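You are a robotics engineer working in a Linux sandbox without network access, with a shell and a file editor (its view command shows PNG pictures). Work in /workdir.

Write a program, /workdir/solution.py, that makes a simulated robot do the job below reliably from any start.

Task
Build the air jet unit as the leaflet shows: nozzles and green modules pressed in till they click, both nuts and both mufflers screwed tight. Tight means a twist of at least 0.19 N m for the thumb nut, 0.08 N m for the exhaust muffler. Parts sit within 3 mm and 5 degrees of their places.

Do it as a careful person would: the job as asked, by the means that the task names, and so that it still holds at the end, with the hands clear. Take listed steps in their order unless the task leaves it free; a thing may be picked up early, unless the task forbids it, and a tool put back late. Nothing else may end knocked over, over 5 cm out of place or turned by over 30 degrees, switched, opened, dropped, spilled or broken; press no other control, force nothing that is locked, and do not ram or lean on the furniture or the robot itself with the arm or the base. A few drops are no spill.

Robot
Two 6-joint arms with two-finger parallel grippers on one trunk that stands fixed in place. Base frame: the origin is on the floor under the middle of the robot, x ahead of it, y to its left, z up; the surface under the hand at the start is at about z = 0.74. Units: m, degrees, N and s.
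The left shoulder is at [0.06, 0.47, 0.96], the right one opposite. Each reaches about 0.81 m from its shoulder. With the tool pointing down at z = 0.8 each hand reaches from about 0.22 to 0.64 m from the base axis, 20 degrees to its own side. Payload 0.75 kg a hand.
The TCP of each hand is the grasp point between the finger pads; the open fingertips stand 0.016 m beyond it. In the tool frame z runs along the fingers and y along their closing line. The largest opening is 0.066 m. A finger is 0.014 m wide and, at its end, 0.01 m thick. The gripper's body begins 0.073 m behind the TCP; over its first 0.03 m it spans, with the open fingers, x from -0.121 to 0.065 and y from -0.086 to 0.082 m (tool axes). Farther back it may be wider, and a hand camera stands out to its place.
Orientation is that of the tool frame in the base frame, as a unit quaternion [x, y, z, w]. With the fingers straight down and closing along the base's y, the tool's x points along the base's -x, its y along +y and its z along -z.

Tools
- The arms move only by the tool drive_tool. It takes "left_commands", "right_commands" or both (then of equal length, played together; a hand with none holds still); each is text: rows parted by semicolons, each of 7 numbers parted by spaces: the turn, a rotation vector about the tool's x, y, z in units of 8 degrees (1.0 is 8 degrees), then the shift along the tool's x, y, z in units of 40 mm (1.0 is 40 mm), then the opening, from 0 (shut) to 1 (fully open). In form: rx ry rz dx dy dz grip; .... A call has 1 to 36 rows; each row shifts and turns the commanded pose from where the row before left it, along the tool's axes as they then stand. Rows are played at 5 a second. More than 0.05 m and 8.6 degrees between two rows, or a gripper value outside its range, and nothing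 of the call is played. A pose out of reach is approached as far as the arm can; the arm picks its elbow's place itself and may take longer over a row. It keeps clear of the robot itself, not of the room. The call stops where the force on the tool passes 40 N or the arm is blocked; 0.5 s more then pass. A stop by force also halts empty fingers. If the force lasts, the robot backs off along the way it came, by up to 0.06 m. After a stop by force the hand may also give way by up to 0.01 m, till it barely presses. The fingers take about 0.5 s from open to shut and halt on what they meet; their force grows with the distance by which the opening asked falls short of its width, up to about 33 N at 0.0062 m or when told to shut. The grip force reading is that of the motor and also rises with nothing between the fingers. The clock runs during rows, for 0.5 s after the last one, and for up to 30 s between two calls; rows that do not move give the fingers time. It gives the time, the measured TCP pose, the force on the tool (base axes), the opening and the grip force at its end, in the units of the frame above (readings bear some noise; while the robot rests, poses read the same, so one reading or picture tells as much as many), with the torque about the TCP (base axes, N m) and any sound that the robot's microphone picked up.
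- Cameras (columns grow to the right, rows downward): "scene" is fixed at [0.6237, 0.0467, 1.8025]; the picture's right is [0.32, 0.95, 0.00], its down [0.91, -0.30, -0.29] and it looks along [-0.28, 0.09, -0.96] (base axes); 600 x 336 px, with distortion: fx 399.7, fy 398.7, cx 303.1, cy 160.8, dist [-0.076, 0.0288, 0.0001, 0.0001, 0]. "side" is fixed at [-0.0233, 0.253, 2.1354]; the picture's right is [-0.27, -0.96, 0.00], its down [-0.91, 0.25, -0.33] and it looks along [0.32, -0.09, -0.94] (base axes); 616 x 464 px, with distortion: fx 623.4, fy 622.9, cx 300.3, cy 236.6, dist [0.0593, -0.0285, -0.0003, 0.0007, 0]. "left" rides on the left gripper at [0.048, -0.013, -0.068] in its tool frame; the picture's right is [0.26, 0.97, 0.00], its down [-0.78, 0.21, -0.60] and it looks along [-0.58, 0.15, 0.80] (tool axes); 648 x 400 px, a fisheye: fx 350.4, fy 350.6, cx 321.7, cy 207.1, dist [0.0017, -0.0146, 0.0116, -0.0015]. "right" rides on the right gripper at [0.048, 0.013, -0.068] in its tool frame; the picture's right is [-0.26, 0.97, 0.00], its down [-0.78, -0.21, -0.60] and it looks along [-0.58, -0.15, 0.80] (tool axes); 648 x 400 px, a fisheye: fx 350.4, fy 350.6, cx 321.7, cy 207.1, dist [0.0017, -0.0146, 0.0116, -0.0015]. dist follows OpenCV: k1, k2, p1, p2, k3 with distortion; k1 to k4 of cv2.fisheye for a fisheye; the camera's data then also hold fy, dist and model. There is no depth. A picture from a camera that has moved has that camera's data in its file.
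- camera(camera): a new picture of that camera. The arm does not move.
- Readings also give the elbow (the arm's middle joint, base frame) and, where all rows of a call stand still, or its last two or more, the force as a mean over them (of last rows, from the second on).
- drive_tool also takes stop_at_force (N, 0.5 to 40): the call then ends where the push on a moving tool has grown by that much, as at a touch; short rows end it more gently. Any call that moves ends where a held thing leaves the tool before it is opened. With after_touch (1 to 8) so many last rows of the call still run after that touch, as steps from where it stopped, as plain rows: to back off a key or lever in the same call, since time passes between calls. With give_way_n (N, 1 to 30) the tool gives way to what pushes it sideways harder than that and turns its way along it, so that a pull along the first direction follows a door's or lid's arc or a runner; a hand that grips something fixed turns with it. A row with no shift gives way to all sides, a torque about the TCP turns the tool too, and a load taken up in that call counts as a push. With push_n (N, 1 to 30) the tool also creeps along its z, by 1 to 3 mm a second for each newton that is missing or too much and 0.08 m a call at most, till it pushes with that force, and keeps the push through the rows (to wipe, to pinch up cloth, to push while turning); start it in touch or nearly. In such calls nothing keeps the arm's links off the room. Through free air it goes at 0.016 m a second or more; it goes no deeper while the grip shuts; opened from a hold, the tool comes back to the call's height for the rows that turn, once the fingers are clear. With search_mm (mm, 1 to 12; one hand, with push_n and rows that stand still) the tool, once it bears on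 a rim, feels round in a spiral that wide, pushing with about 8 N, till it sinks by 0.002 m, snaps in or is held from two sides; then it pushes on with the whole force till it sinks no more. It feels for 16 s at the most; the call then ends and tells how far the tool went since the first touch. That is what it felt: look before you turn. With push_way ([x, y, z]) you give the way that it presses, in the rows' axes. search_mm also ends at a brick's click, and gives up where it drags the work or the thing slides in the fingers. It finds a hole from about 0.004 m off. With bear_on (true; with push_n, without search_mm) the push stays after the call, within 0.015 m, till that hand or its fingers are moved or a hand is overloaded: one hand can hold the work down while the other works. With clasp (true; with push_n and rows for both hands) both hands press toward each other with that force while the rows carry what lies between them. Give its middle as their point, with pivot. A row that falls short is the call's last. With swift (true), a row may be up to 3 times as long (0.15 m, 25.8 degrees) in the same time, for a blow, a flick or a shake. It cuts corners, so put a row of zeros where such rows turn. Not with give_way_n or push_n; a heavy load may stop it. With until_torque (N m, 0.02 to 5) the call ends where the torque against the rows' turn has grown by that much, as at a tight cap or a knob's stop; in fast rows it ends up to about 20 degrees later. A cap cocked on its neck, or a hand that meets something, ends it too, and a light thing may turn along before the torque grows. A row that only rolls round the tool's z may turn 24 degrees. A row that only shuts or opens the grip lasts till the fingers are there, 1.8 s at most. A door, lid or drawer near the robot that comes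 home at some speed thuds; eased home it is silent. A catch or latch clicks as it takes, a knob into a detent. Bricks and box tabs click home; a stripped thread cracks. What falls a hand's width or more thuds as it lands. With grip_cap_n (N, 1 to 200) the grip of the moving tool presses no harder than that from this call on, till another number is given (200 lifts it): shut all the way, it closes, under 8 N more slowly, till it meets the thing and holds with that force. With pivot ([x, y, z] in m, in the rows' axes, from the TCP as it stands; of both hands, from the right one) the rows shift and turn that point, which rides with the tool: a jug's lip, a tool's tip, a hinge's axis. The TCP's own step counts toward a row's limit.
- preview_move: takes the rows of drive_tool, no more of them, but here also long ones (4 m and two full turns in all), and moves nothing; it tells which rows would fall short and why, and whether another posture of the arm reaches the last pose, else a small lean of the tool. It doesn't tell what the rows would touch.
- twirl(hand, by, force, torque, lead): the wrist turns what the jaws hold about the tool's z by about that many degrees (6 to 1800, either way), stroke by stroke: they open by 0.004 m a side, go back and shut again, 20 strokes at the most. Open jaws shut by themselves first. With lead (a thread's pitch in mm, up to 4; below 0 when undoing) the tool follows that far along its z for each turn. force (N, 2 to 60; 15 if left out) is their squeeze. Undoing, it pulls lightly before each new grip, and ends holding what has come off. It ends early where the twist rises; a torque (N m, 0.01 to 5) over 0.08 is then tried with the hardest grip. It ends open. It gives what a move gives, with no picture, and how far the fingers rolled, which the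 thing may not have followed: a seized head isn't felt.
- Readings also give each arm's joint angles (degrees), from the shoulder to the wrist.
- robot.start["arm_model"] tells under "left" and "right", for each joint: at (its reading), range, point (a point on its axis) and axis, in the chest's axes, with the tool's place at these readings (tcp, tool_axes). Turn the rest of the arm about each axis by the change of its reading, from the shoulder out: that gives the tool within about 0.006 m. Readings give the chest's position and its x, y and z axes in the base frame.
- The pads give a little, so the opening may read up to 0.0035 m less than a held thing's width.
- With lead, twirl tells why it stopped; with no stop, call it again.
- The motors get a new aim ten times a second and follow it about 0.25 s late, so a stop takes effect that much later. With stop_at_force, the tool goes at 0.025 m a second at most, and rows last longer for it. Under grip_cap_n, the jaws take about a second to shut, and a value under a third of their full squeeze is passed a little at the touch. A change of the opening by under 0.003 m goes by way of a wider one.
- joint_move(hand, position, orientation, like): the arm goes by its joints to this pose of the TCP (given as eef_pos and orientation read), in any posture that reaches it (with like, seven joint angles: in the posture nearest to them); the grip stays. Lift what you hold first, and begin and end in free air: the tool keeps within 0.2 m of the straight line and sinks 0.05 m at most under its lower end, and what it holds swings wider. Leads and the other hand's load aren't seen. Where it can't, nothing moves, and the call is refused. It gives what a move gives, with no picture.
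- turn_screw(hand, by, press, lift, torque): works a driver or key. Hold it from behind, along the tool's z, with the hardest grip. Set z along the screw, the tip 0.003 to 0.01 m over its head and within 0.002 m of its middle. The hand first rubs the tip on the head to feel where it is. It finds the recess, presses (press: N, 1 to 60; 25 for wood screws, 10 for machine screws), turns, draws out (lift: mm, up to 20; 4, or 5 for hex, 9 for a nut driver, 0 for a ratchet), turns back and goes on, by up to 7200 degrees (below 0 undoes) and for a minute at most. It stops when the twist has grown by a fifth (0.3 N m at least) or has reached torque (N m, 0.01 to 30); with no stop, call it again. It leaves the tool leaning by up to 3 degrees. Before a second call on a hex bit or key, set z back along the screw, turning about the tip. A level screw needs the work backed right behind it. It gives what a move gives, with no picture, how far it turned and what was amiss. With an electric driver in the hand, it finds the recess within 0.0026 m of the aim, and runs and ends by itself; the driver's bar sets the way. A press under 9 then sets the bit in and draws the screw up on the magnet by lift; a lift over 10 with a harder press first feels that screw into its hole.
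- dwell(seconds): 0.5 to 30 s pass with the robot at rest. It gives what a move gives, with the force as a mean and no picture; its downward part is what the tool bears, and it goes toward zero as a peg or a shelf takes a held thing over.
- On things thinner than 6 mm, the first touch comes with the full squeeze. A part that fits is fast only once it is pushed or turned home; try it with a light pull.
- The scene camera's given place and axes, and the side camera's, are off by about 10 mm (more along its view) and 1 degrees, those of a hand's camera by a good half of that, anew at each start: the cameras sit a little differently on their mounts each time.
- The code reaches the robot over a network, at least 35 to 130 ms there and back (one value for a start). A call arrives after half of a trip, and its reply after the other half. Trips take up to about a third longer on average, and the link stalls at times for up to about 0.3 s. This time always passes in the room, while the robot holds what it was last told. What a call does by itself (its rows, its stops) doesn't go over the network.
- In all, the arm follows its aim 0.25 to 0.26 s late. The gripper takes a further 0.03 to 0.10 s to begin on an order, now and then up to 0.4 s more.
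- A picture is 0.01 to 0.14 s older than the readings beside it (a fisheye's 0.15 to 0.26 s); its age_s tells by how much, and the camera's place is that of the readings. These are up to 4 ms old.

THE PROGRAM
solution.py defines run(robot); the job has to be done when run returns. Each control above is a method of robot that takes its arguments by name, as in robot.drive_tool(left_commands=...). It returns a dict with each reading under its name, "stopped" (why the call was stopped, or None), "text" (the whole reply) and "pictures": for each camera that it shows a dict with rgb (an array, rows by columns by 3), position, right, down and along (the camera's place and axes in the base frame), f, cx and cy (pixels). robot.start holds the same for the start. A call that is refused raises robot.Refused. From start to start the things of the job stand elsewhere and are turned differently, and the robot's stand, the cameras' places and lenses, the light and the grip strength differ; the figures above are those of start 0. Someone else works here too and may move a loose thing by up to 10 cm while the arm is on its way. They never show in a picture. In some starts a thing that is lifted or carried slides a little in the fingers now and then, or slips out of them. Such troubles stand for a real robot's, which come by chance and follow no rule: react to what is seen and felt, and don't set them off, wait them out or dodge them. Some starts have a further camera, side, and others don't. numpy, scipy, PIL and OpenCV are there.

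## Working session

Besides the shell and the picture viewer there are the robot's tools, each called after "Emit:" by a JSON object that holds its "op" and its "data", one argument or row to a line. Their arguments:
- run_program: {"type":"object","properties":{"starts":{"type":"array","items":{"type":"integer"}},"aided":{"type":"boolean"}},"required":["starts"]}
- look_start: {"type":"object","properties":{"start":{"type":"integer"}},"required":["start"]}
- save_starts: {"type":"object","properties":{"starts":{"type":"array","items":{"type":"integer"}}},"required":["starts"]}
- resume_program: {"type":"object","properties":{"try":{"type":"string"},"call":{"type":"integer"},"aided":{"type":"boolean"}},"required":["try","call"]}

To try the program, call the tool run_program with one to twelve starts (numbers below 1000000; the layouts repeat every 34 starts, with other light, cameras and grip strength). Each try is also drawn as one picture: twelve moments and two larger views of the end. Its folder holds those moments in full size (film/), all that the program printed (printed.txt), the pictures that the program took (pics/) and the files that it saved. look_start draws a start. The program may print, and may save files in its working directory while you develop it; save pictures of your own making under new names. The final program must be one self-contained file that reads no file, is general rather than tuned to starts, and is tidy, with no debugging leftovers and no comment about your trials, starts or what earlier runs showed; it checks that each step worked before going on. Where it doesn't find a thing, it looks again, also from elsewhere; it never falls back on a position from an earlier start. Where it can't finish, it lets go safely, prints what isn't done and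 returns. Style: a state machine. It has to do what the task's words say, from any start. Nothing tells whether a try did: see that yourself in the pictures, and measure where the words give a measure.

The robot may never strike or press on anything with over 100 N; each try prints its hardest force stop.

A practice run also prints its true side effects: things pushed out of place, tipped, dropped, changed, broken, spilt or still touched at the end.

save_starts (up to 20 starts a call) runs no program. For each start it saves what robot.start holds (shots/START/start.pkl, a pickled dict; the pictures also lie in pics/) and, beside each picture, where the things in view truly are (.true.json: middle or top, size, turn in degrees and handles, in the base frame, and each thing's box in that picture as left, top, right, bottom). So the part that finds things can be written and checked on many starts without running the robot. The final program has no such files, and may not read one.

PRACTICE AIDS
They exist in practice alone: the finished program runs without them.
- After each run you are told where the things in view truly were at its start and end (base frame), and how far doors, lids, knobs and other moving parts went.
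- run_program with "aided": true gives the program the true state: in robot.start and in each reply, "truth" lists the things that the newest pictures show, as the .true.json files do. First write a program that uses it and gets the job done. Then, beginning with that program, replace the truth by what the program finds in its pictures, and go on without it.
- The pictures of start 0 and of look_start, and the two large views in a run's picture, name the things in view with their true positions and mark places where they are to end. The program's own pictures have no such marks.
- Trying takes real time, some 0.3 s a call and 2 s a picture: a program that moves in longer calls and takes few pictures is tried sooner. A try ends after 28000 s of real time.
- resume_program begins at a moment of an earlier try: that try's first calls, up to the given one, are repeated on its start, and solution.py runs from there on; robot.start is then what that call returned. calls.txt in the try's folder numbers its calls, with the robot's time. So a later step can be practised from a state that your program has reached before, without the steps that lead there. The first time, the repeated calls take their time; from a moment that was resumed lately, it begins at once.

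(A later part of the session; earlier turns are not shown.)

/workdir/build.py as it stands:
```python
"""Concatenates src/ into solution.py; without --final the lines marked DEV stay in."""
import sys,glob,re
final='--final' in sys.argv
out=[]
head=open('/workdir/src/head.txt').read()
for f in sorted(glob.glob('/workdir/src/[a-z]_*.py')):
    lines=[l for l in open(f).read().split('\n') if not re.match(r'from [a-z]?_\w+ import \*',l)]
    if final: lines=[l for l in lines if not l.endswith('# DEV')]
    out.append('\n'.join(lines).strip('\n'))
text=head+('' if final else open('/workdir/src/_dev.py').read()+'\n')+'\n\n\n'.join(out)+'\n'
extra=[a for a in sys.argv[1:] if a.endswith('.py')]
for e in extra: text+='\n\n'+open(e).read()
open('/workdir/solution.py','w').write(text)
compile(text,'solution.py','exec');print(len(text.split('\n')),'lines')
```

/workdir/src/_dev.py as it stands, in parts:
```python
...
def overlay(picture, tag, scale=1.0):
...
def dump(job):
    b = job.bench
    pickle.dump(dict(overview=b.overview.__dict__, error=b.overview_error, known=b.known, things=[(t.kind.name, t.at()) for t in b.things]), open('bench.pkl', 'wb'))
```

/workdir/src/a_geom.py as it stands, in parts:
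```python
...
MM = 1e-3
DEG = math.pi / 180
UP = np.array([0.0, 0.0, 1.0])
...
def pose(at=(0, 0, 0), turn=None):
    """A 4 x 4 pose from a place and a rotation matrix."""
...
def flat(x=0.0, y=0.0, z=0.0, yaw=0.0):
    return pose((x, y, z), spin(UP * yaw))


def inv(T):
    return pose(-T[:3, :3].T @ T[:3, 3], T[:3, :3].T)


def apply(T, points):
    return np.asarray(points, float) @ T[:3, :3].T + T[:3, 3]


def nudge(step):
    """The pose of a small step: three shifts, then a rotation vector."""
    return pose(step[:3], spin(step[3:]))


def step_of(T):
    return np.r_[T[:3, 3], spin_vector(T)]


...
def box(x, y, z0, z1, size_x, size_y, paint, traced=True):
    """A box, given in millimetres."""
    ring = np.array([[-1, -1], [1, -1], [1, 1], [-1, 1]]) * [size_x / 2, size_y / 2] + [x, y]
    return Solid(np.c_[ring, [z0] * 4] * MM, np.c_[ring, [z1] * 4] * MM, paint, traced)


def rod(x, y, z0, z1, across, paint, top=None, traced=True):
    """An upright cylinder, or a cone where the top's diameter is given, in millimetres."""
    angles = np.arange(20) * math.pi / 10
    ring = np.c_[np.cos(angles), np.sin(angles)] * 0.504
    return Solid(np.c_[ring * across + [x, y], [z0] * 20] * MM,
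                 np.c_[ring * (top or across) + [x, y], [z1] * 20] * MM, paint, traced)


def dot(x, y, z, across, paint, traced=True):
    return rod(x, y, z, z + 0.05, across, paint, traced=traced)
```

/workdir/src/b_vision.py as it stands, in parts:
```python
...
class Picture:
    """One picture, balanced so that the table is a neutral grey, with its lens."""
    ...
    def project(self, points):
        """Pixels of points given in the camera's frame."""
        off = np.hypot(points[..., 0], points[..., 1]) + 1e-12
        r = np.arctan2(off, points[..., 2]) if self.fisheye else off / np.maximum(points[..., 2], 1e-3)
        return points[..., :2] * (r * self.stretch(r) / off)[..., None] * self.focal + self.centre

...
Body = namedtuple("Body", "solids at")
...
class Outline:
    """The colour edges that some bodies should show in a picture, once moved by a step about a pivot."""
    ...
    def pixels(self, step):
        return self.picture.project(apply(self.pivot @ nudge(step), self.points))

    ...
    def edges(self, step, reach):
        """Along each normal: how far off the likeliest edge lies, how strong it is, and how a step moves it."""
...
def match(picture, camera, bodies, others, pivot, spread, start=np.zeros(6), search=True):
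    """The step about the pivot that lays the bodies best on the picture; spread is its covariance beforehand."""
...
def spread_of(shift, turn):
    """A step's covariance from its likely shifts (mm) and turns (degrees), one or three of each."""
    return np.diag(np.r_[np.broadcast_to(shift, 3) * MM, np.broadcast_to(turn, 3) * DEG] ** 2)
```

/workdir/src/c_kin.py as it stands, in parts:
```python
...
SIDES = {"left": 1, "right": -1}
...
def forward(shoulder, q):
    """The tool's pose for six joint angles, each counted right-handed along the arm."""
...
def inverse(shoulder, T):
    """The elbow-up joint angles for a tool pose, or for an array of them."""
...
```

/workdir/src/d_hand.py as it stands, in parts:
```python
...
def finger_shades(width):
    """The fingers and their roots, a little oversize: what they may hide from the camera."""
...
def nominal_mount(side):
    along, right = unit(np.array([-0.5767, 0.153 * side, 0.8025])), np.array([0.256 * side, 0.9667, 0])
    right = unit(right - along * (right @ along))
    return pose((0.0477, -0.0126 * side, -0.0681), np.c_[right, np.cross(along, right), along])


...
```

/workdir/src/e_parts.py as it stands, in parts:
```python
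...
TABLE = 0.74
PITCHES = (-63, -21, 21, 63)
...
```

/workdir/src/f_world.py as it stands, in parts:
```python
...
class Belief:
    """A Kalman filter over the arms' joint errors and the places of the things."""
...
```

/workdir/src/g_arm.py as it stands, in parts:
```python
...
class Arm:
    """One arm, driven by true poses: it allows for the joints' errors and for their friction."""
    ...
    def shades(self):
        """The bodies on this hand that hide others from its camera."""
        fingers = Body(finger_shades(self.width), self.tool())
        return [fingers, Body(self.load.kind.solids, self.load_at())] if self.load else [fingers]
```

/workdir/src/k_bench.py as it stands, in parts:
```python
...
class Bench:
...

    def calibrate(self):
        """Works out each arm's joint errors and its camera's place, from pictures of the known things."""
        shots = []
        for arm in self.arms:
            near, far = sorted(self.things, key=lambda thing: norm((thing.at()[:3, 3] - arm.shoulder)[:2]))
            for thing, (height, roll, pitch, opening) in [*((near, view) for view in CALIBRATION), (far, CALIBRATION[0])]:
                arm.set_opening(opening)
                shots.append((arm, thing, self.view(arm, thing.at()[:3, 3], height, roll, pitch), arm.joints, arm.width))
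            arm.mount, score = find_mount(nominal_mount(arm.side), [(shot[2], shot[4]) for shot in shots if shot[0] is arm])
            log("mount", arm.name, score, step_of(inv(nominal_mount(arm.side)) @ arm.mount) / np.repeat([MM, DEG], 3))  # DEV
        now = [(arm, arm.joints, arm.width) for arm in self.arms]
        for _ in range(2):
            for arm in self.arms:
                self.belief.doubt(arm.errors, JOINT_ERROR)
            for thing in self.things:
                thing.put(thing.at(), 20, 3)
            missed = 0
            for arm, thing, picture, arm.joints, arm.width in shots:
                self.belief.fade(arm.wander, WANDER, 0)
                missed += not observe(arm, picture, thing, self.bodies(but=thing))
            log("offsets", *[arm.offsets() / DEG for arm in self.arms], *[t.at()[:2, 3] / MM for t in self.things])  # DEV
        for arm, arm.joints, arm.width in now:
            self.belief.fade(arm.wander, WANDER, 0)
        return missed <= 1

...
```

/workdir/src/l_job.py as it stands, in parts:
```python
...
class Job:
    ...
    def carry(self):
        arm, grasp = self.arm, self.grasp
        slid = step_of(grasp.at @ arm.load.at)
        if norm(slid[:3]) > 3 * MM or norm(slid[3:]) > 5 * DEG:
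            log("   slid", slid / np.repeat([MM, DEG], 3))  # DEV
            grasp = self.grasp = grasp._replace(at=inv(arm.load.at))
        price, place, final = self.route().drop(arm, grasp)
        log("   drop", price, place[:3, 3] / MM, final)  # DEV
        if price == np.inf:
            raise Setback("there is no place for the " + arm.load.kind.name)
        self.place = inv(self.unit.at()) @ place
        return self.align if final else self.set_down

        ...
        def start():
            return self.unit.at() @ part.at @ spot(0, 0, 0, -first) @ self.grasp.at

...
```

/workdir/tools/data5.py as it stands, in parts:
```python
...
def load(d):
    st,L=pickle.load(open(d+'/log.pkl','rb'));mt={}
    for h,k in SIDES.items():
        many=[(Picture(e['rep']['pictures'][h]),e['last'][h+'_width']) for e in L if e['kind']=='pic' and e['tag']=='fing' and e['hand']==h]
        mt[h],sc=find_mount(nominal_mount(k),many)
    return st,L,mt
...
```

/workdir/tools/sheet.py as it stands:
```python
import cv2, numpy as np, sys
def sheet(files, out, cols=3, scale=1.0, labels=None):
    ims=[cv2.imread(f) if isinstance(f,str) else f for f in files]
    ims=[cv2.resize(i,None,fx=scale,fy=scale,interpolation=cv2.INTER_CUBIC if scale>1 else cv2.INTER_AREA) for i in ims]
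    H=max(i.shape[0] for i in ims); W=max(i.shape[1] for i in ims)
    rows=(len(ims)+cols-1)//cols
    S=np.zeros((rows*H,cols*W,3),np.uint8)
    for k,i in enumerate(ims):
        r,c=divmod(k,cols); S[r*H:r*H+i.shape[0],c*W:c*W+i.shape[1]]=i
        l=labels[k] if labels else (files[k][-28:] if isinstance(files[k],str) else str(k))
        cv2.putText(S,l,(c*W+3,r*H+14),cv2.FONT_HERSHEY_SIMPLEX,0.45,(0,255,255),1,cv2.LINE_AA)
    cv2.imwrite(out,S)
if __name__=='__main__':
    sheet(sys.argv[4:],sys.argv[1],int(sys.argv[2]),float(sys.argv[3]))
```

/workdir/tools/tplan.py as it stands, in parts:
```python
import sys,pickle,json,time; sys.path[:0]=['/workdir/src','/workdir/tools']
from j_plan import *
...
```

```bash
cd /workdir && cat > tools/geo2.py <<'E'
import sys,json,re,glob,pickle; sys.path[:0]=['/workdir/src','/workdir/tools']
from k_bench import *
import _dev
from sheet import sheet
def load_pic(f):
    d=json.load(open(f[:-4]+'.json'));d['rgb']=cv2.imread(f)[...,::-1];return Picture(d)
def bary(solids,P):
    A=[];B=[];off=0
    for s in solids:
        n=len(s.corners)//2
        for i in range(n):
            j=(i+1)%n
            for a,b in((i,j),(n+i,n+j),(i,n+i)): A.append(off+a);B.append(off+b)
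        off+=2*n
    V=np.vstack([s.corners for s in solids]);A=np.array(A);B=np.array(B);D=V[B]-V[A];L=(D*D).sum(1)+1e-18
    t=np.clip((P@D.T-(V[A]*D).sum(1))/L,0,1)
    d2=(P*P).sum(1)[:,None]-2*P@V[A].T+(V[A]**2).sum(1)-2*t*(P@D.T-(V[A]*D).sum(1))+t*t*L
    k=d2.argmin(1)
    return A[k],B[k],t[np.arange(len(P)),k]
def geofit(build,g,free,views,iters=6,gsig=2.0,widths=(6,5,4,3,2.5,2.5,2.5,2.5,2.5)):
    """views: pic, C (camera in body frame), shades(C), arg, sig, pivot"""
    g=dict(g);g0=dict(g);Z=np.zeros(6)
    for it in range(iters):
        cache={};H=np.eye(len(free))/gsig**2;b=-np.array([g[k]-g0[k] for k in free])/gsig**2;st=[];rms=[]
        for v in views:
            v.setdefault('C0',v['C']);piv=v.get('pivot',np.eye(4));w=widths[it];pic=v['pic'];key=repr(v['arg'])
            if key not in cache:
                S=build(g,v['arg']);V=np.vstack([s.corners for s in S])
                cache[key]=(S,[(np.vstack([s.corners for s in build({**g,k:g[k]+.01},v['arg'])])-V)/.01 for k in free])
            S,dV=cache[key]
            o=Outline(pic,v['C'],[Body(S,np.eye(4))],v['shades'](v['C']),piv,Z)
            if len(o.points)<20: st.append(None);continue
            P=apply(piv,o.points);A,B,t=bary(S,P);off,sg,Jp=o.edges(Z,w);pix=o.pixels(Z)
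            Jg=np.stack([((pic.project(apply(inv(v['C']),P+.01*(d[A]*(1-t[:,None])+d[B]*t[:,None])))-pix)*o.normals).sum(1)/.01 for d in dV],1)
            good=(np.abs(off)<1.3)&(sg>.2);pic.marks=[(pix,good)]
            W=np.clip((sg-.12)/.4,0,1)/(1+(off/(.45*w))**2)**2
            x0=step_of(inv(piv)@v['C0']@inv(v['C'])@piv);Pr=np.linalg.inv(v['sig'])
            Hp=Jp.T@(Jp*W[:,None])+Pr;bp=Jp.T@(W*off)-Pr@x0;Hpg=Jp.T@(Jg*W[:,None]);Hi=np.linalg.inv(Hp)
            H+=Jg.T@(Jg*W[:,None])-Hpg.T@Hi@Hpg;b+=Jg.T@(W*off)-Hpg.T@Hi@bp;st.append((Hi,bp,Hpg,piv))
            v['score']=good.mean();rms.append((np.sqrt((W*off**2).sum()/(W.sum()+1e-9)),good.mean(),(sg>.2).mean()))
        d=np.linalg.solve(H,b)
        for k,x in zip(free,d): g[k]+=x
        for v,s in zip(views,st):
            if s: v['C']=inv(s[3]@nudge(s[0]@(s[1]-s[2]@d))@inv(s[3]))@v['C']
        print(it,np.round(np.mean(rms,0),3),flush=True)
    sd=np.sqrt(np.diag(np.linalg.inv(H)))
    print(', '.join(f'{k}={g[k]:.2f}({g[k]-g0[k]:+.1f})'+('?' if s>.3 else '') for k,s in zip(free,sd)))
    return g
E
cat > /tmp/g1.py <<'E'
import sys; sys.path[:0]=['/workdir/tools']
from geo2 import *
R='/workdir/runs/014_start5/'
files=sorted(f for f in glob.glob(R+'pics/*.png') if not f.split('/')[-1].startswith('000') and 'scene' not in f)
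print(len(files),files[:2])
off=dict(left=np.array([0,-.46,.68,-1.11,-1.57,.74])*DEG,right=np.array([-.51,-.13,.16,1.07,-.14,4.88])*DEG)
mt=dict(left=[-0.24,-2.44,4.83,-0.42,-0.17,-0.13],right=[-4.77,0.77,2.03,0.05,-0.23,0.37])
st=pickle.load(open('/workdir/shots/5/start.pkl','rb'))
class Rb: start=st
arms={n:Arm(Rb,Belief(),n) for n in SIDES}
M=flat(.3669,.1839,TABLE,-88.9*DEG)
rel=[104,148,198,234,279,418,527,553,581,639,707,965,1009,1052,1104,1151]
L=open(R+'l2.txt').read().split('\n');views=[];W=dict(nozzle=13,valve=23.5,bar=17.3,nut=24.5,module=19,muffler=15.5)
for i,l in enumerate(L):
    if l.startswith('STATE'): p=l.split();state,kind=p[1],p[-1]
    m=re.match(r'   pic (\d+) call (\d+) (\w+)',l)
    if m and 'obs manifold' in L[i+1] and state in('calibrate','release','screw','align','sink','set_down'):
        n,c,name=int(m[1]),int(m[2]),m[3];a=arms[name];pic=load_pic(files[n-1]);assert name in files[n-1]
        tool=forward(a.shoulder,inverse(a.shoulder,pic.given@inv(a.given_mount))+off[name]);mount=nominal_mount(a.side)@nudge(np.array(mt[name])*np.repeat([MM,DEG],3))
        held=state in('align','sink','set_down');w=W[kind] if held else 66 if state=='calibrate' else W[kind]+9.5
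        sh=finger_shades(w*MM)+([box(0,0,-15,40,dict(valve=80,bar=250).get(kind,34),w+3,None)] if held else [])
        if state=='calibrate': sh+=finger_shades(.01)+finger_shades(.04)
        views.append(dict(n=n,state=state,pic=pic,C=inv(M)@tool@mount,shades=lambda C,sh=sh,mount=mount:[Body(sh,C@inv(mount))],arg=(sum(c>r for r in rel),c>900),sig=spread_of(1,.3),pivot=pose((inv(M)@tool)[:3,3]*[1,1,0]+UP*.03)))
views=[v for k,v in enumerate(views) if v['state'] not in('align','sink') or k%3==0];print(len(views))
g=dict(sy=-53,sz=30.1,sl=163.8,sw=33.9,fz=31.2,fd=14.5,cz=32.8,cd=13.7,px=116,py=-45,pz=29.3,pd=17.6,pb=10,
 n0=33,n1=49,n2=62,nd=14,nt=6.2,nh=2.6,v0=21.5,v1=44.7,vw=23.9,ve=36,vm=0,c0=21.5,c1=53,cw=23.4,ce=-24,dy=-12.3,dz=54.5,dd=6.2,
 by=18,b0=45,b1=55,bl=236,bw=18,my=-53,m0=30.1,m1=57.3,mw=19.1,ml=27.2,mz=58,md=3.6,u0=61,u1=71,ud=25.4,uh=7.2)
def build(g,arg):
    n,tight=arg;G=type('G',(),g);X=PITCHES
    S=[box(0,0,0,22,270,150,'grey',False),box(0,G.sy,22,G.sz,G.sl,G.sw,'dark')]
    for x in X: S+=[rod(x,62,22,G.fz,G.fd,'brass'),rod(x,62,G.fz,G.cz,G.cd,'dark')]
    for s in(-1,1): S+=[rod(s*G.px,G.py,22,G.pz,G.pd,'brass'),dot(s*G.px,G.py,G.pz,G.pb,'dark'),rod(s*105,18,22,67,6,None,traced=False)]
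    for x in X[:n]: S+=[rod(x,62,G.n0,G.n1,G.nd,'orange'),rod(x,62,G.n1,G.n2,G.nd,'orange',top=G.nt),dot(x,62,G.n2,G.nh,'dark')]
    for x in X[:max(n-4,0)]: S+=[box(x,(G.ve+G.vm)/2,G.v0,G.v1,G.vw,G.ve-G.vm,'blue'),box(x,(G.vm+G.ce)/2,G.c0,G.c1,G.cw,G.vm-G.ce,'dark'),dot(x,G.dy,G.dz,G.dd,'red')]
    if n>8: S+=[box(0,G.by,G.b0,G.b1,G.bl,G.bw,'red')]
    for x in(-105,105)[:max(n-9,0)]: S+=[rod(x,18,55,G.u0,14,'brass'),rod(x,18,G.u0,G.u1,G.ud,'brass'),dot(x,18,G.u1,G.uh,'dark')] if tight else [rod(x,18,55,79,28,None,traced=False)]
    for x in X[:max(n-11,0)]: S+=[box(x,G.my,G.m0,G.m1,G.mw,G.ml,'green'),dot(x,G.my,G.mz,G.md,'brass')]
    if n>15: S+=[rod(-116,-45,30,64,19,None,traced=False)]
    return S
g=geofit(build,g,list(g),views,iters=7)
print([(v['n'],round(v['score'],2)) for v in views if v.get('score',1)<.68])
d=np.array([step_of(inv(v['pivot'])@v['C']@inv(v['C0'])@v['pivot']) for v in views])/np.repeat([MM,DEG],3);print(d.mean(0).round(2),d.std(0).round(2))
pickle.dump([(v['n'],overlay(v['pic'],None,2)) for v in views if v.get('score',1)<.8],open('/tmp/ov.pkl','wb'))
E
cd /tmp && time python3 /tmp/g1.py
```

```text
256 ['/workdir/runs/014_start5/pics/007_left.png', '/workdir/runs/014_start5/pics/011_right.png']Traceback (most recent call last):
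  File "/tmp/g1.py", line 18, in <module>
    n,c,name=int(m[1]),int(m[2]),m[3];a=arms[name];pic=load_pic(files[n-1]);assert name in files[n-1]
                                                                                   ^^^^^^^^^^^^^^^^^^
AssertionError

real	0m1.680s
user	0m1.365s
sys	0m0.445s
```

```bash
cd /workdir && ls && wc -l src/* && cat build.py
```

```text
__pycache__
build.py
exp.py
pics
probe.py
runs
shots
solution.py
src
start0
tools
v
      0 src/__pycache__
     40 src/_dev.py
    148 src/a_geom.py
    215 src/b_vision.py
     75 src/c_kin.py
     56 src/d_hand.py
     55 src/e_parts.py
     84 src/f_world.py
    180 src/g_arm.py
     64 src/h_sight.py
      5 src/head.txt
    134 src/i_find.py
    188 src/j_plan.py
    189 src/k_bench.py
    457 src/l_job.py
   1890 totalwc: src/__pycache__: Is a directory
```

```bash
cd /workdir && cat src/head.txt src/_dev.py src/a_geom.py src/b_vision.py
```

```text
"""Builds the air jet unit: nozzles, valves, clamp bar, thumb nuts, driver modules, mufflers.

The parts are found by their colours and placed by laying their known shapes on the hand cameras' pictures.
The same fits tell the arms' joint errors. A part that the seating hand can't reach is passed on by way of the table.
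"""
import pickle, time, os
import numpy as np, cv2
DATA = []
np.set_printoptions(suppress=True, linewidth=200)
LOG = {}
def log(*a):
    if 'f' not in LOG: LOG['f'] = open('log.txt', 'w')
    print(*[np.round(x, 2) if isinstance(x, (np.ndarray, float, np.floating)) else x for x in a], file=LOG['f'], flush=True)
def say(*a):
    log(*a); print(*[np.round(x, 2) if isinstance(x, (np.ndarray, float, np.floating)) else x for x in a], flush=True)
def extra(reply):
    return ' | '.join(l for l in reply['text'].split('\n') if l and not l.startswith(('left_', 'right_', 'chest', 't:', 'left joints', 'right joints', 'truth')))
COUNT = [0]
def overlay(picture, tag, scale=1.0):
    im = np.clip(picture.rgb[..., ::-1] * 255, 0, 255).astype(np.uint8)
    if scale != 1: im = cv2.resize(im, None, fx=scale, fy=scale, interpolation=cv2.INTER_CUBIC)
    im = np.ascontiguousarray(im)
    for pixels, good in picture.marks:
        for u, k in zip(pixels, good):
            cv2.circle(im, tuple(int(v) for v in ((u + .5) * scale - .5) * 16), 12, (0, 255, 0) if k else (255, 0, 255), -1, cv2.LINE_AA, 4)
    if tag: cv2.imwrite('o%03d_%s.jpg' % (getattr(picture, 'number', 0), tag), im, [1, 85])
    return im
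class Spy:
    """Counts calls and keeps what is needed to look at the pictures offline."""
    def __init__(s, robot): s.r, s.start, s.n, s.t, s.truth = robot, robot.start, 0, 0, None
    def __getattr__(s, name):
        f = getattr(s.r, name)
        def call(**k):
            r = f(**k); s.n += 1; s.t = r.get('t', s.t); s.truth = r.get('truth', s.truth)
            if 'heard' in r['text']: log('      [%d]' % s.n, [l for l in r['text'].split('\n') if 'heard' in l])
            return r
        return call
SHOTS = []
def shot(arm, picture):
    if SHOTS: overlay(SHOTS.pop(), 'p')
    COUNT[0] += 1; picture.number = COUNT[0]; SHOTS.append(picture)
    log('   pic', picture.number, 'call', arm.robot.n if hasattr(arm.robot, 'n') else 0, arm.name)
def dump(job):
    b = job.bench
    pickle.dump(dict(overview=b.overview.__dict__, error=b.overview_error, known=b.known, things=[(t.kind.name, t.at()) for t in b.things]), open('bench.pkl', 'wb'))
from _dev import *  # DEV
import math
from collections import namedtuple

import cv2
import numpy as np
from scipy.spatial.transform import Rotation

MM = 1e-3
DEG = math.pi / 180
UP = np.array([0.0, 0.0, 1.0])


# ------------------------------------------------------------------ poses

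def pose(at=(0, 0, 0), turn=None):
    """A 4 x 4 pose from a place and a rotation matrix."""
    T = np.eye(4)
    T[:3, 3] = at
    if turn is not None:
        T[:3, :3] = turn
    return T


def spin(vector):
    return cv2.Rodrigues(np.asarray(vector, float))[0]


def spin_vector(R):
    return Rotation.from_matrix(R[:3, :3]).as_rotvec()


def flat(x=0.0, y=0.0, z=0.0, yaw=0.0):
    return pose((x, y, z), spin(UP * yaw))


def inv(T):
    return pose(-T[:3, :3].T @ T[:3, 3], T[:3, :3].T)


def apply(T, points):
    return np.asarray(points, float) @ T[:3, :3].T + T[:3, 3]


def nudge(step):
    """The pose of a small step: three shifts, then a rotation vector."""
    return pose(step[:3], spin(step[3:]))


def step_of(T):
    return np.r_[T[:3, 3], spin_vector(T)]


def shifted(T, by):
    return pose(by) @ T


def yaw_of(T):
    return math.atan2(T[1, 0] - T[0, 1], T[0, 0] + T[1, 1])


def lean_of(T):
    return math.acos(np.clip(T[2, 2], -1, 1))


def wrap(angle, period=2 * math.pi):
    return (angle + period / 2) % period - period / 2


def unit(v):
    return v / (np.linalg.norm(v, axis=-1, keepdims=True) + 1e-12)


def norm(v):
    return float(np.linalg.norm(v))


# ----------------------------------------------------------------- solids

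class Solid:
    """A convex solid spanned between two polygons, with points along its edges."""

    def __init__(self, low, high, paint, traced=True):
        low, high = np.array(low, float), np.array(high, float)
        n = len(low)
        nxt = np.roll(np.arange(n), -1)
        self.paint, self.traced = paint, traced
        self.corners = np.vstack([low, high])
        self.middle = self.corners.mean(0)
        self.radius = np.linalg.norm(self.corners - self.middle, axis=1).max()
        caps = [np.cross(ring - ring.mean(0), ring[nxt] - ring.mean(0)).sum(0) for ring in (low, high)]
        normals = unit(1e6 * np.vstack([np.cross(high[nxt] - low, high - low[nxt]), caps]))
        on_face = np.vstack([(low + high + low[nxt] + high[nxt]) / 4, low.mean(0), high.mean(0)])
        normals *= np.sign(((on_face - self.middle) * normals).sum(1))[:, None]
        self.normals, self.offsets = normals, (on_face * normals).sum(1)
        edges = []
        for i, j in enumerate(nxt):
            edges += [(low[i], low[j], i, n), (high[i], high[j], i, n + 1), (low[j], high[j], i, j)]
        points, ways, faces = [], [], []
        for a, b, face, other in edges:
            length = norm(b - a)
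            if length > 0.2 * MM:
                count = math.ceil(length / (1.2 * MM))
                points += [a + (b - a) * (k + 0.5) / count for k in range(count)]
                ways += [(b - a) / length] * count
                faces += [(face, other)] * count
        self.points, self.ways, self.faces = np.array(points), np.array(ways), np.array(faces)

    def outline(self, eye):
        """Points of the silhouette seen from eye, with their tangents and outward directions."""
        facing = self.normals @ eye > self.offsets
        keep = facing[self.faces[:, 0]] != facing[self.faces[:, 1]]
        return self.points[keep], self.ways[keep], self.normals[self.faces[keep]].sum(1)

    def hit(self, eye, rays):
        """How far each ray runs till it enters the solid; inf where it misses."""
        depth = np.full(len(rays), np.inf)
        to = self.middle - eye
        near = np.flatnonzero(to @ to - (rays @ to) ** 2 < self.radius ** 2)
        if len(near):
            slope = rays[near] @ self.normals.T
            t = (self.offsets - self.normals @ eye) / np.where(np.abs(slope) < 1e-12, 1e-12, slope)
            enter = np.where(slope < 0, t, -np.inf).max(1)
            leave = np.where(slope >= 0, t, np.inf).min(1)
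            depth[near] = np.where((enter < leave) & (enter > 0), enter, np.inf)
        return depth

    def distance(self, points):
        """A lower bound of each point's distance from the solid, below zero inside."""
        return (points @ self.normals.T - self.offsets).max(1)


def box(x, y, z0, z1, size_x, size_y, paint, traced=True):
    """A box, given in millimetres."""
    ring = np.array([[-1, -1], [1, -1], [1, 1], [-1, 1]]) * [size_x / 2, size_y / 2] + [x, y]
    return Solid(np.c_[ring, [z0] * 4] * MM, np.c_[ring, [z1] * 4] * MM, paint, traced)


def rod(x, y, z0, z1, across, paint, top=None, traced=True):
    """An upright cylinder, or a cone where the top's diameter is given, in millimetres."""
    angles = np.arange(20) * math.pi / 10
    ring = np.c_[np.cos(angles), np.sin(angles)] * 0.504
    return Solid(np.c_[ring * across + [x, y], [z0] * 20] * MM,
                 np.c_[ring * (top or across) + [x, y], [z1] * 20] * MM, paint, traced)


def dot(x, y, z, across, paint, traced=True):
    return rod(x, y, z, z + 0.05, across, paint, traced=traced)
from a_geom import *


# --------------------------------------------------------------- pictures

PAINTS = {name: np.array(rgb) for name, rgb in dict(
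    grey=(0.60, 0.60, 0.60), dark=(0.20, 0.20, 0.20), white=(0.68, 0.68, 0.68),
    brass=(0.55, 0.42, 0.15), orange=(0.58, 0.28, 0.14), red=(0.66, 0.24, 0.22),
    green=(0.20, 0.50, 0.28), blue=(0.20, 0.34, 0.60), finger=(0.18, 0.18, 0.18)).items()}


def contrast(inside, outside):
    """Colour weights under which the step from one paint to the other measures 1."""
    step = PAINTS[inside] - PAINTS.get(outside, PAINTS[inside])
    hue = step - step.mean()
    if norm(step) < 0.2:
        return np.zeros(3)
    weights = hue + step.mean() * (0.1 if norm(hue) > 0.1 else 1.0)
    return weights / (weights @ step)


CONTRAST = np.array([[contrast(a, b) for b in [*PAINTS, None]] for a in PAINTS])
PAINT_INDEX = {name: k for k, name in enumerate([*PAINTS, None])}


class Picture:
    """One picture, balanced so that the table is a neutral grey, with its lens."""

    def __init__(self, shot):
        rgb = shot["rgb"].astype(np.float32)
        few = rgb[::4, ::4].reshape(-1, 3)
        level = few.mean(1)
        plain = (np.ptp(few, axis=1) < 0.3 * level) & (level > 0.55 * np.percentile(level, 90)) & (level < 240)
        grey = np.median(few[plain] if plain.sum() > 50 else few, axis=0)
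        self.rgb = rgb * (0.6 / np.maximum(grey, 20)).astype(np.float32)
        self.size = np.array(rgb.shape[1::-1])
        self.marks = []  # DEV
        self.focal = np.array([shot["f"], shot.get("fy", shot["f"])])
        self.centre = np.array([shot["cx"], shot["cy"]])
        self.fisheye = shot.get("model") == "fisheye"
        dist = np.r_[np.ravel(shot.get("dist", [])), np.zeros(5)]
        self.bend = dist[:4] if self.fisheye else np.r_[dist[:2], dist[4], 0]
        self.given = pose(shot["position"], np.c_[shot["right"], shot["down"], shot["along"]])
        self.given[:3, :3] = Rotation.from_matrix(self.given[:3, :3]).as_matrix()

    def stretch(self, r):
        s = np.minimum(r * r, 2.0)
        return 1 + s * (self.bend[0] + s * (self.bend[1] + s * (self.bend[2] + s * self.bend[3])))

    def project(self, points):
        """Pixels of points given in the camera's frame."""
        off = np.hypot(points[..., 0], points[..., 1]) + 1e-12
        r = np.arctan2(off, points[..., 2]) if self.fisheye else off / np.maximum(points[..., 2], 1e-3)
        return points[..., :2] * (r * self.stretch(r) / off)[..., None] * self.focal + self.centre

    def rays(self, pixels):
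        """Unit rays, in the camera's frame, through pixels."""
        q = (np.asarray(pixels, float) - self.centre) / self.focal
        seen = np.linalg.norm(q, axis=-1) + 1e-12
        r = seen
        for _ in range(4):
            r = seen / self.stretch(r)
        angle = r if self.fisheye else np.arctan(r)
        return np.concatenate([q * (np.sin(angle) / seen)[..., None], np.cos(angle)[..., None]], -1)

    def inside(self, pixels, margin=3):
        return ((pixels >= margin) & (pixels <= self.size - 1 - margin)).all(-1)

    def sample(self, pixels):
        """Colours at an array of pixels with two leading dimensions."""
        return cv2.remap(self.rgb, pixels.astype(np.float32), None, cv2.INTER_LINEAR, borderMode=cv2.BORDER_REPLICATE)

    def slopes(self, blur):
        """Colour gradients at that blur, scaled so that a clean step of 1 measures about 1."""
        soft = cv2.GaussianBlur(self.rgb, (0, 0), blur)
        gain = 2.5 * math.hypot(blur, 1.2) / 8
        return np.dstack([cv2.Sobel(soft, -1, 1, 0), cv2.Sobel(soft, -1, 0, 1)]) * gain


Body = namedtuple("Body", "solids at")
Fit = namedtuple("Fit", "step spread score count")


def first_hits(bodies, eye, rays):
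    """For each ray the depth and the paint of what it meets first, the table by default."""
    depth = np.full(len(rays), np.inf)
    paint = np.full(len(rays), PAINT_INDEX["grey"])
    for solids, at in bodies:
        local_eye, local_rays = apply(inv(at), eye), rays @ at[:3, :3]
        for solid in solids:
            d = solid.hit(local_eye, local_rays)
            nearer = d < depth
            depth[nearer], paint[nearer] = d[nearer], PAINT_INDEX[solid.paint]
    return depth, paint


class Outline:
    """The colour edges that some bodies should show in a picture, once moved by a step about a pivot."""

    def __init__(self, picture, camera, bodies, others, pivot, step, gap=3.0):
        self.picture, self.pivot = picture, inv(camera) @ pivot
        move = pivot @ nudge(step) @ inv(pivot)
        bodies = [Body(solids, move @ at) for solids, at in bodies]
        eye = camera[:3, 3]
        found = [(np.zeros((0, 3)),) * 3 + (np.zeros(0, int),)]
        for solids, at in bodies:
            local_eye = apply(inv(at), eye)
            for solid in solids:
                if solid.traced:
                    p, way, out = solid.outline(local_eye)
                    found.append((apply(at, p), way @ at[:3, :3].T, out @ at[:3, :3].T,
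                                  np.full(len(p), PAINT_INDEX[solid.paint])))
        points, ways, outs, paints = (np.concatenate(part) for part in zip(*found))
        pixels, ahead, outside = (picture.project(apply(inv(camera), points + d * 1e-4)) for d in (0, ways, outs))
        normals = unit(ahead - pixels)[:, ::-1] * [1, -1]
        normals *= np.sign(((outside - pixels) * normals).sum(1))[:, None]
        keep = np.flatnonzero(picture.inside(pixels, 4))
        cell = (np.floor(pixels[keep] / gap) @ [1, 1000] * 10 + paints[keep]) * 2 + (normals[keep] @ [0.6, 0.8] > 0)
        keep = keep[np.unique(cell, return_index=True)[1]]
        points, pixels, normals, paints = points[keep], pixels[keep], normals[keep], paints[keep]
        probes = np.vstack([pixels - normals * 1.2, pixels + normals * 0.5, pixels + normals * 2.5])
        depth, paint = first_hits([*bodies, *others], eye, picture.rays(probes) @ camera[:3, :3].T)
        depth, paint = depth.reshape(3, -1), paint.reshape(3, -1)
        far = np.linalg.norm(points - eye, axis=1)
        weights = CONTRAST[paints, paint[1]]
        keep = ((paint[0] == paints) & (paint[1] == paint[2]) & (depth.min(0) > far - 12 * MM)
                & (depth[1] > far - 1.5 * MM) & weights.any(1))
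        self.points = apply(inv(move @ pivot), points[keep])
        self.normals, self.weights = normals[keep], weights[keep]

    def pixels(self, step):
        return self.picture.project(apply(self.pivot @ nudge(step), self.points))

    def linear(self, step):
        """The pixels after a step, and their derivatives by that step."""
        at = [self.pixels(step + d) for d in np.vstack([np.zeros(6), np.eye(6) * 1e-5])]
        return at[0], np.stack([(a - at[0]) * 1e5 for a in at[1:]], -1)

    def scan(self, step, spread):
        """The best step on a grid of those shifts along x and y and turns about z that the spread allows."""
        some = slice(None, None, max(1, len(self.points) // 160))
        probe = (self.normals[some, :, None] * self.weights[some, None, :]).reshape(-1, 6).astype(np.float32)
        slope = np.abs(self.linear(step)[1][some])
        sigma = np.sqrt(np.diag(spread))
        reach, turn = 2.5 * sigma[:2].max(), 2.5 * sigma[5]
        per_metre = np.median(slope[:, :, :2].max((1, 2)))
        per_radian = np.percentile(slope[:, :, 5].max(1), 80)
        if max(reach * per_metre, turn * per_radian) < 6:
            return step
        blur = max(1.5, reach * per_metre / 16)
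        slopes = self.picture.slopes(blur)
        shifts = np.linspace(-reach, reach, 2 * math.ceil(reach * per_metre / blur / 1.3) + 1)
        turns = np.linspace(-turn, turn, 2 * min(10, int(turn * per_radian / blur / 2 + 0.5)) + 1)
        grid = np.stack(np.meshgrid(shifts, shifts, [0.0]), -1).reshape(-1, 3)
        best = (-np.inf, step)
        for yaw in turns - turns.mean():
            turned = step + [0, 0, 0, 0, 0, yaw]
            pixels = self.picture.project(apply(self.pivot, apply(nudge(turned), self.points[some]) + grid[:, None]))
            u, v = np.moveaxis(np.clip(np.rint(pixels), 0, self.picture.size - 1).astype(int), -1, 0)
            strength = -np.einsum("hnk,nk->hn", slopes[v, u], probe) * self.picture.inside(pixels)
            score = np.clip(strength, -0.2, 0.6).mean(1)
            score -= 0.004 * (((grid / sigma[:3]) ** 2).sum(1) + (yaw / sigma[5]) ** 2)
            k = score.argmax()
            if score[k] > best[0]:
                best = (score[k], turned + np.r_[grid[k], 0, 0, 0])
        return best[1]

    def edges(self, step, reach):
        """Along each normal: how far off the likeliest edge lies, how strong it is, and how a step moves it."""
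        pixels, slope = self.linear(step)
        run = np.arange(-reach - 2.0, reach + 2.01, 0.5)
        line = pixels[:, None] + self.normals[:, None] * run[:, None]
        side = (self.normals[:, ::-1] * [1, -1])[:, None]
        colours = sum(self.picture.sample(line + side * k) for k in (-1, 0, 1)) / 3
        level = np.einsum("nsk,nk->ns", colours, self.weights)
        drop = (level[:, :-6] + level[:, 1:-5] - level[:, 5:-1] - level[:, 6:]) * 0.7
        run = run[3:-3]
        mid = drop[:, 1:-1]
        peaks = np.where((mid >= drop[:, :-2]) & (mid > drop[:, 2:]), mid, 0)
        k = (np.minimum(peaks, 1.0) * np.exp(-0.5 * (run[1:-1] / reach) ** 2)).argmax(1)
        rows = np.arange(len(k))
        before, peak, after = drop[rows, k], drop[rows, k + 1], drop[rows, k + 2]
        fine = np.clip(0.5 * (after - before) / np.maximum(2 * peak - before - after, 1e-6), -1, 1)
        strength = peaks[rows, k] * self.picture.inside(pixels)
        return run[k + 1] + 0.5 * fine, strength, np.einsum("nk,nkj->nj", self.normals, slope)


def match(picture, camera, bodies, others, pivot, spread, start=np.zeros(6), search=True):
    """The step about the pivot that lays the bodies best on the picture; spread is its covariance beforehand."""
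    step, prior = np.array(start, float), np.linalg.inv(spread)
    traced_at = None
    for reach in (0, 8, 5, 3, 2.5) if search else (5, 3, 2.5):
        if traced_at is None or np.abs(outline.pixels(step) - outline.pixels(traced_at)).max() > 6:
            outline, traced_at = Outline(picture, camera, bodies, others, pivot, step), step
        if len(outline.points) < 8:
            return Fit(step, spread, 0.0, 0)
        if not reach:
            step = outline.scan(step, spread)
            continue
        offset, strength, slope = outline.edges(step, reach)
        trust = np.clip((strength - 0.12) / 0.4, 0, 1)
        change = np.zeros(6)
        for scale in (1.0, 0.6, 0.4, 0.3, 0.3):
            weight = trust / (1 + ((offset - slope @ change) / (scale * reach)) ** 2) ** 2 / 2
            known = slope.T @ (slope * weight[:, None]) + prior
            change = np.linalg.solve(known, slope.T @ (weight * offset) - prior @ step)
        step = step + change
    good = (np.abs(offset - slope @ change) < 1.3) & (strength > 0.2)
    picture.marks.append((outline.pixels(step), good))  # DEV
    return Fit(step, np.linalg.inv(known), float(good.mean()), int(good.sum()))


def spread_of(shift, turn):
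    """A step's covariance from its likely shifts (mm) and turns (degrees), one or three of each."""
    return np.diag(np.r_[np.broadcast_to(shift, 3) * MM, np.broadcast_to(turn, 3) * DEG] ** 2)
```

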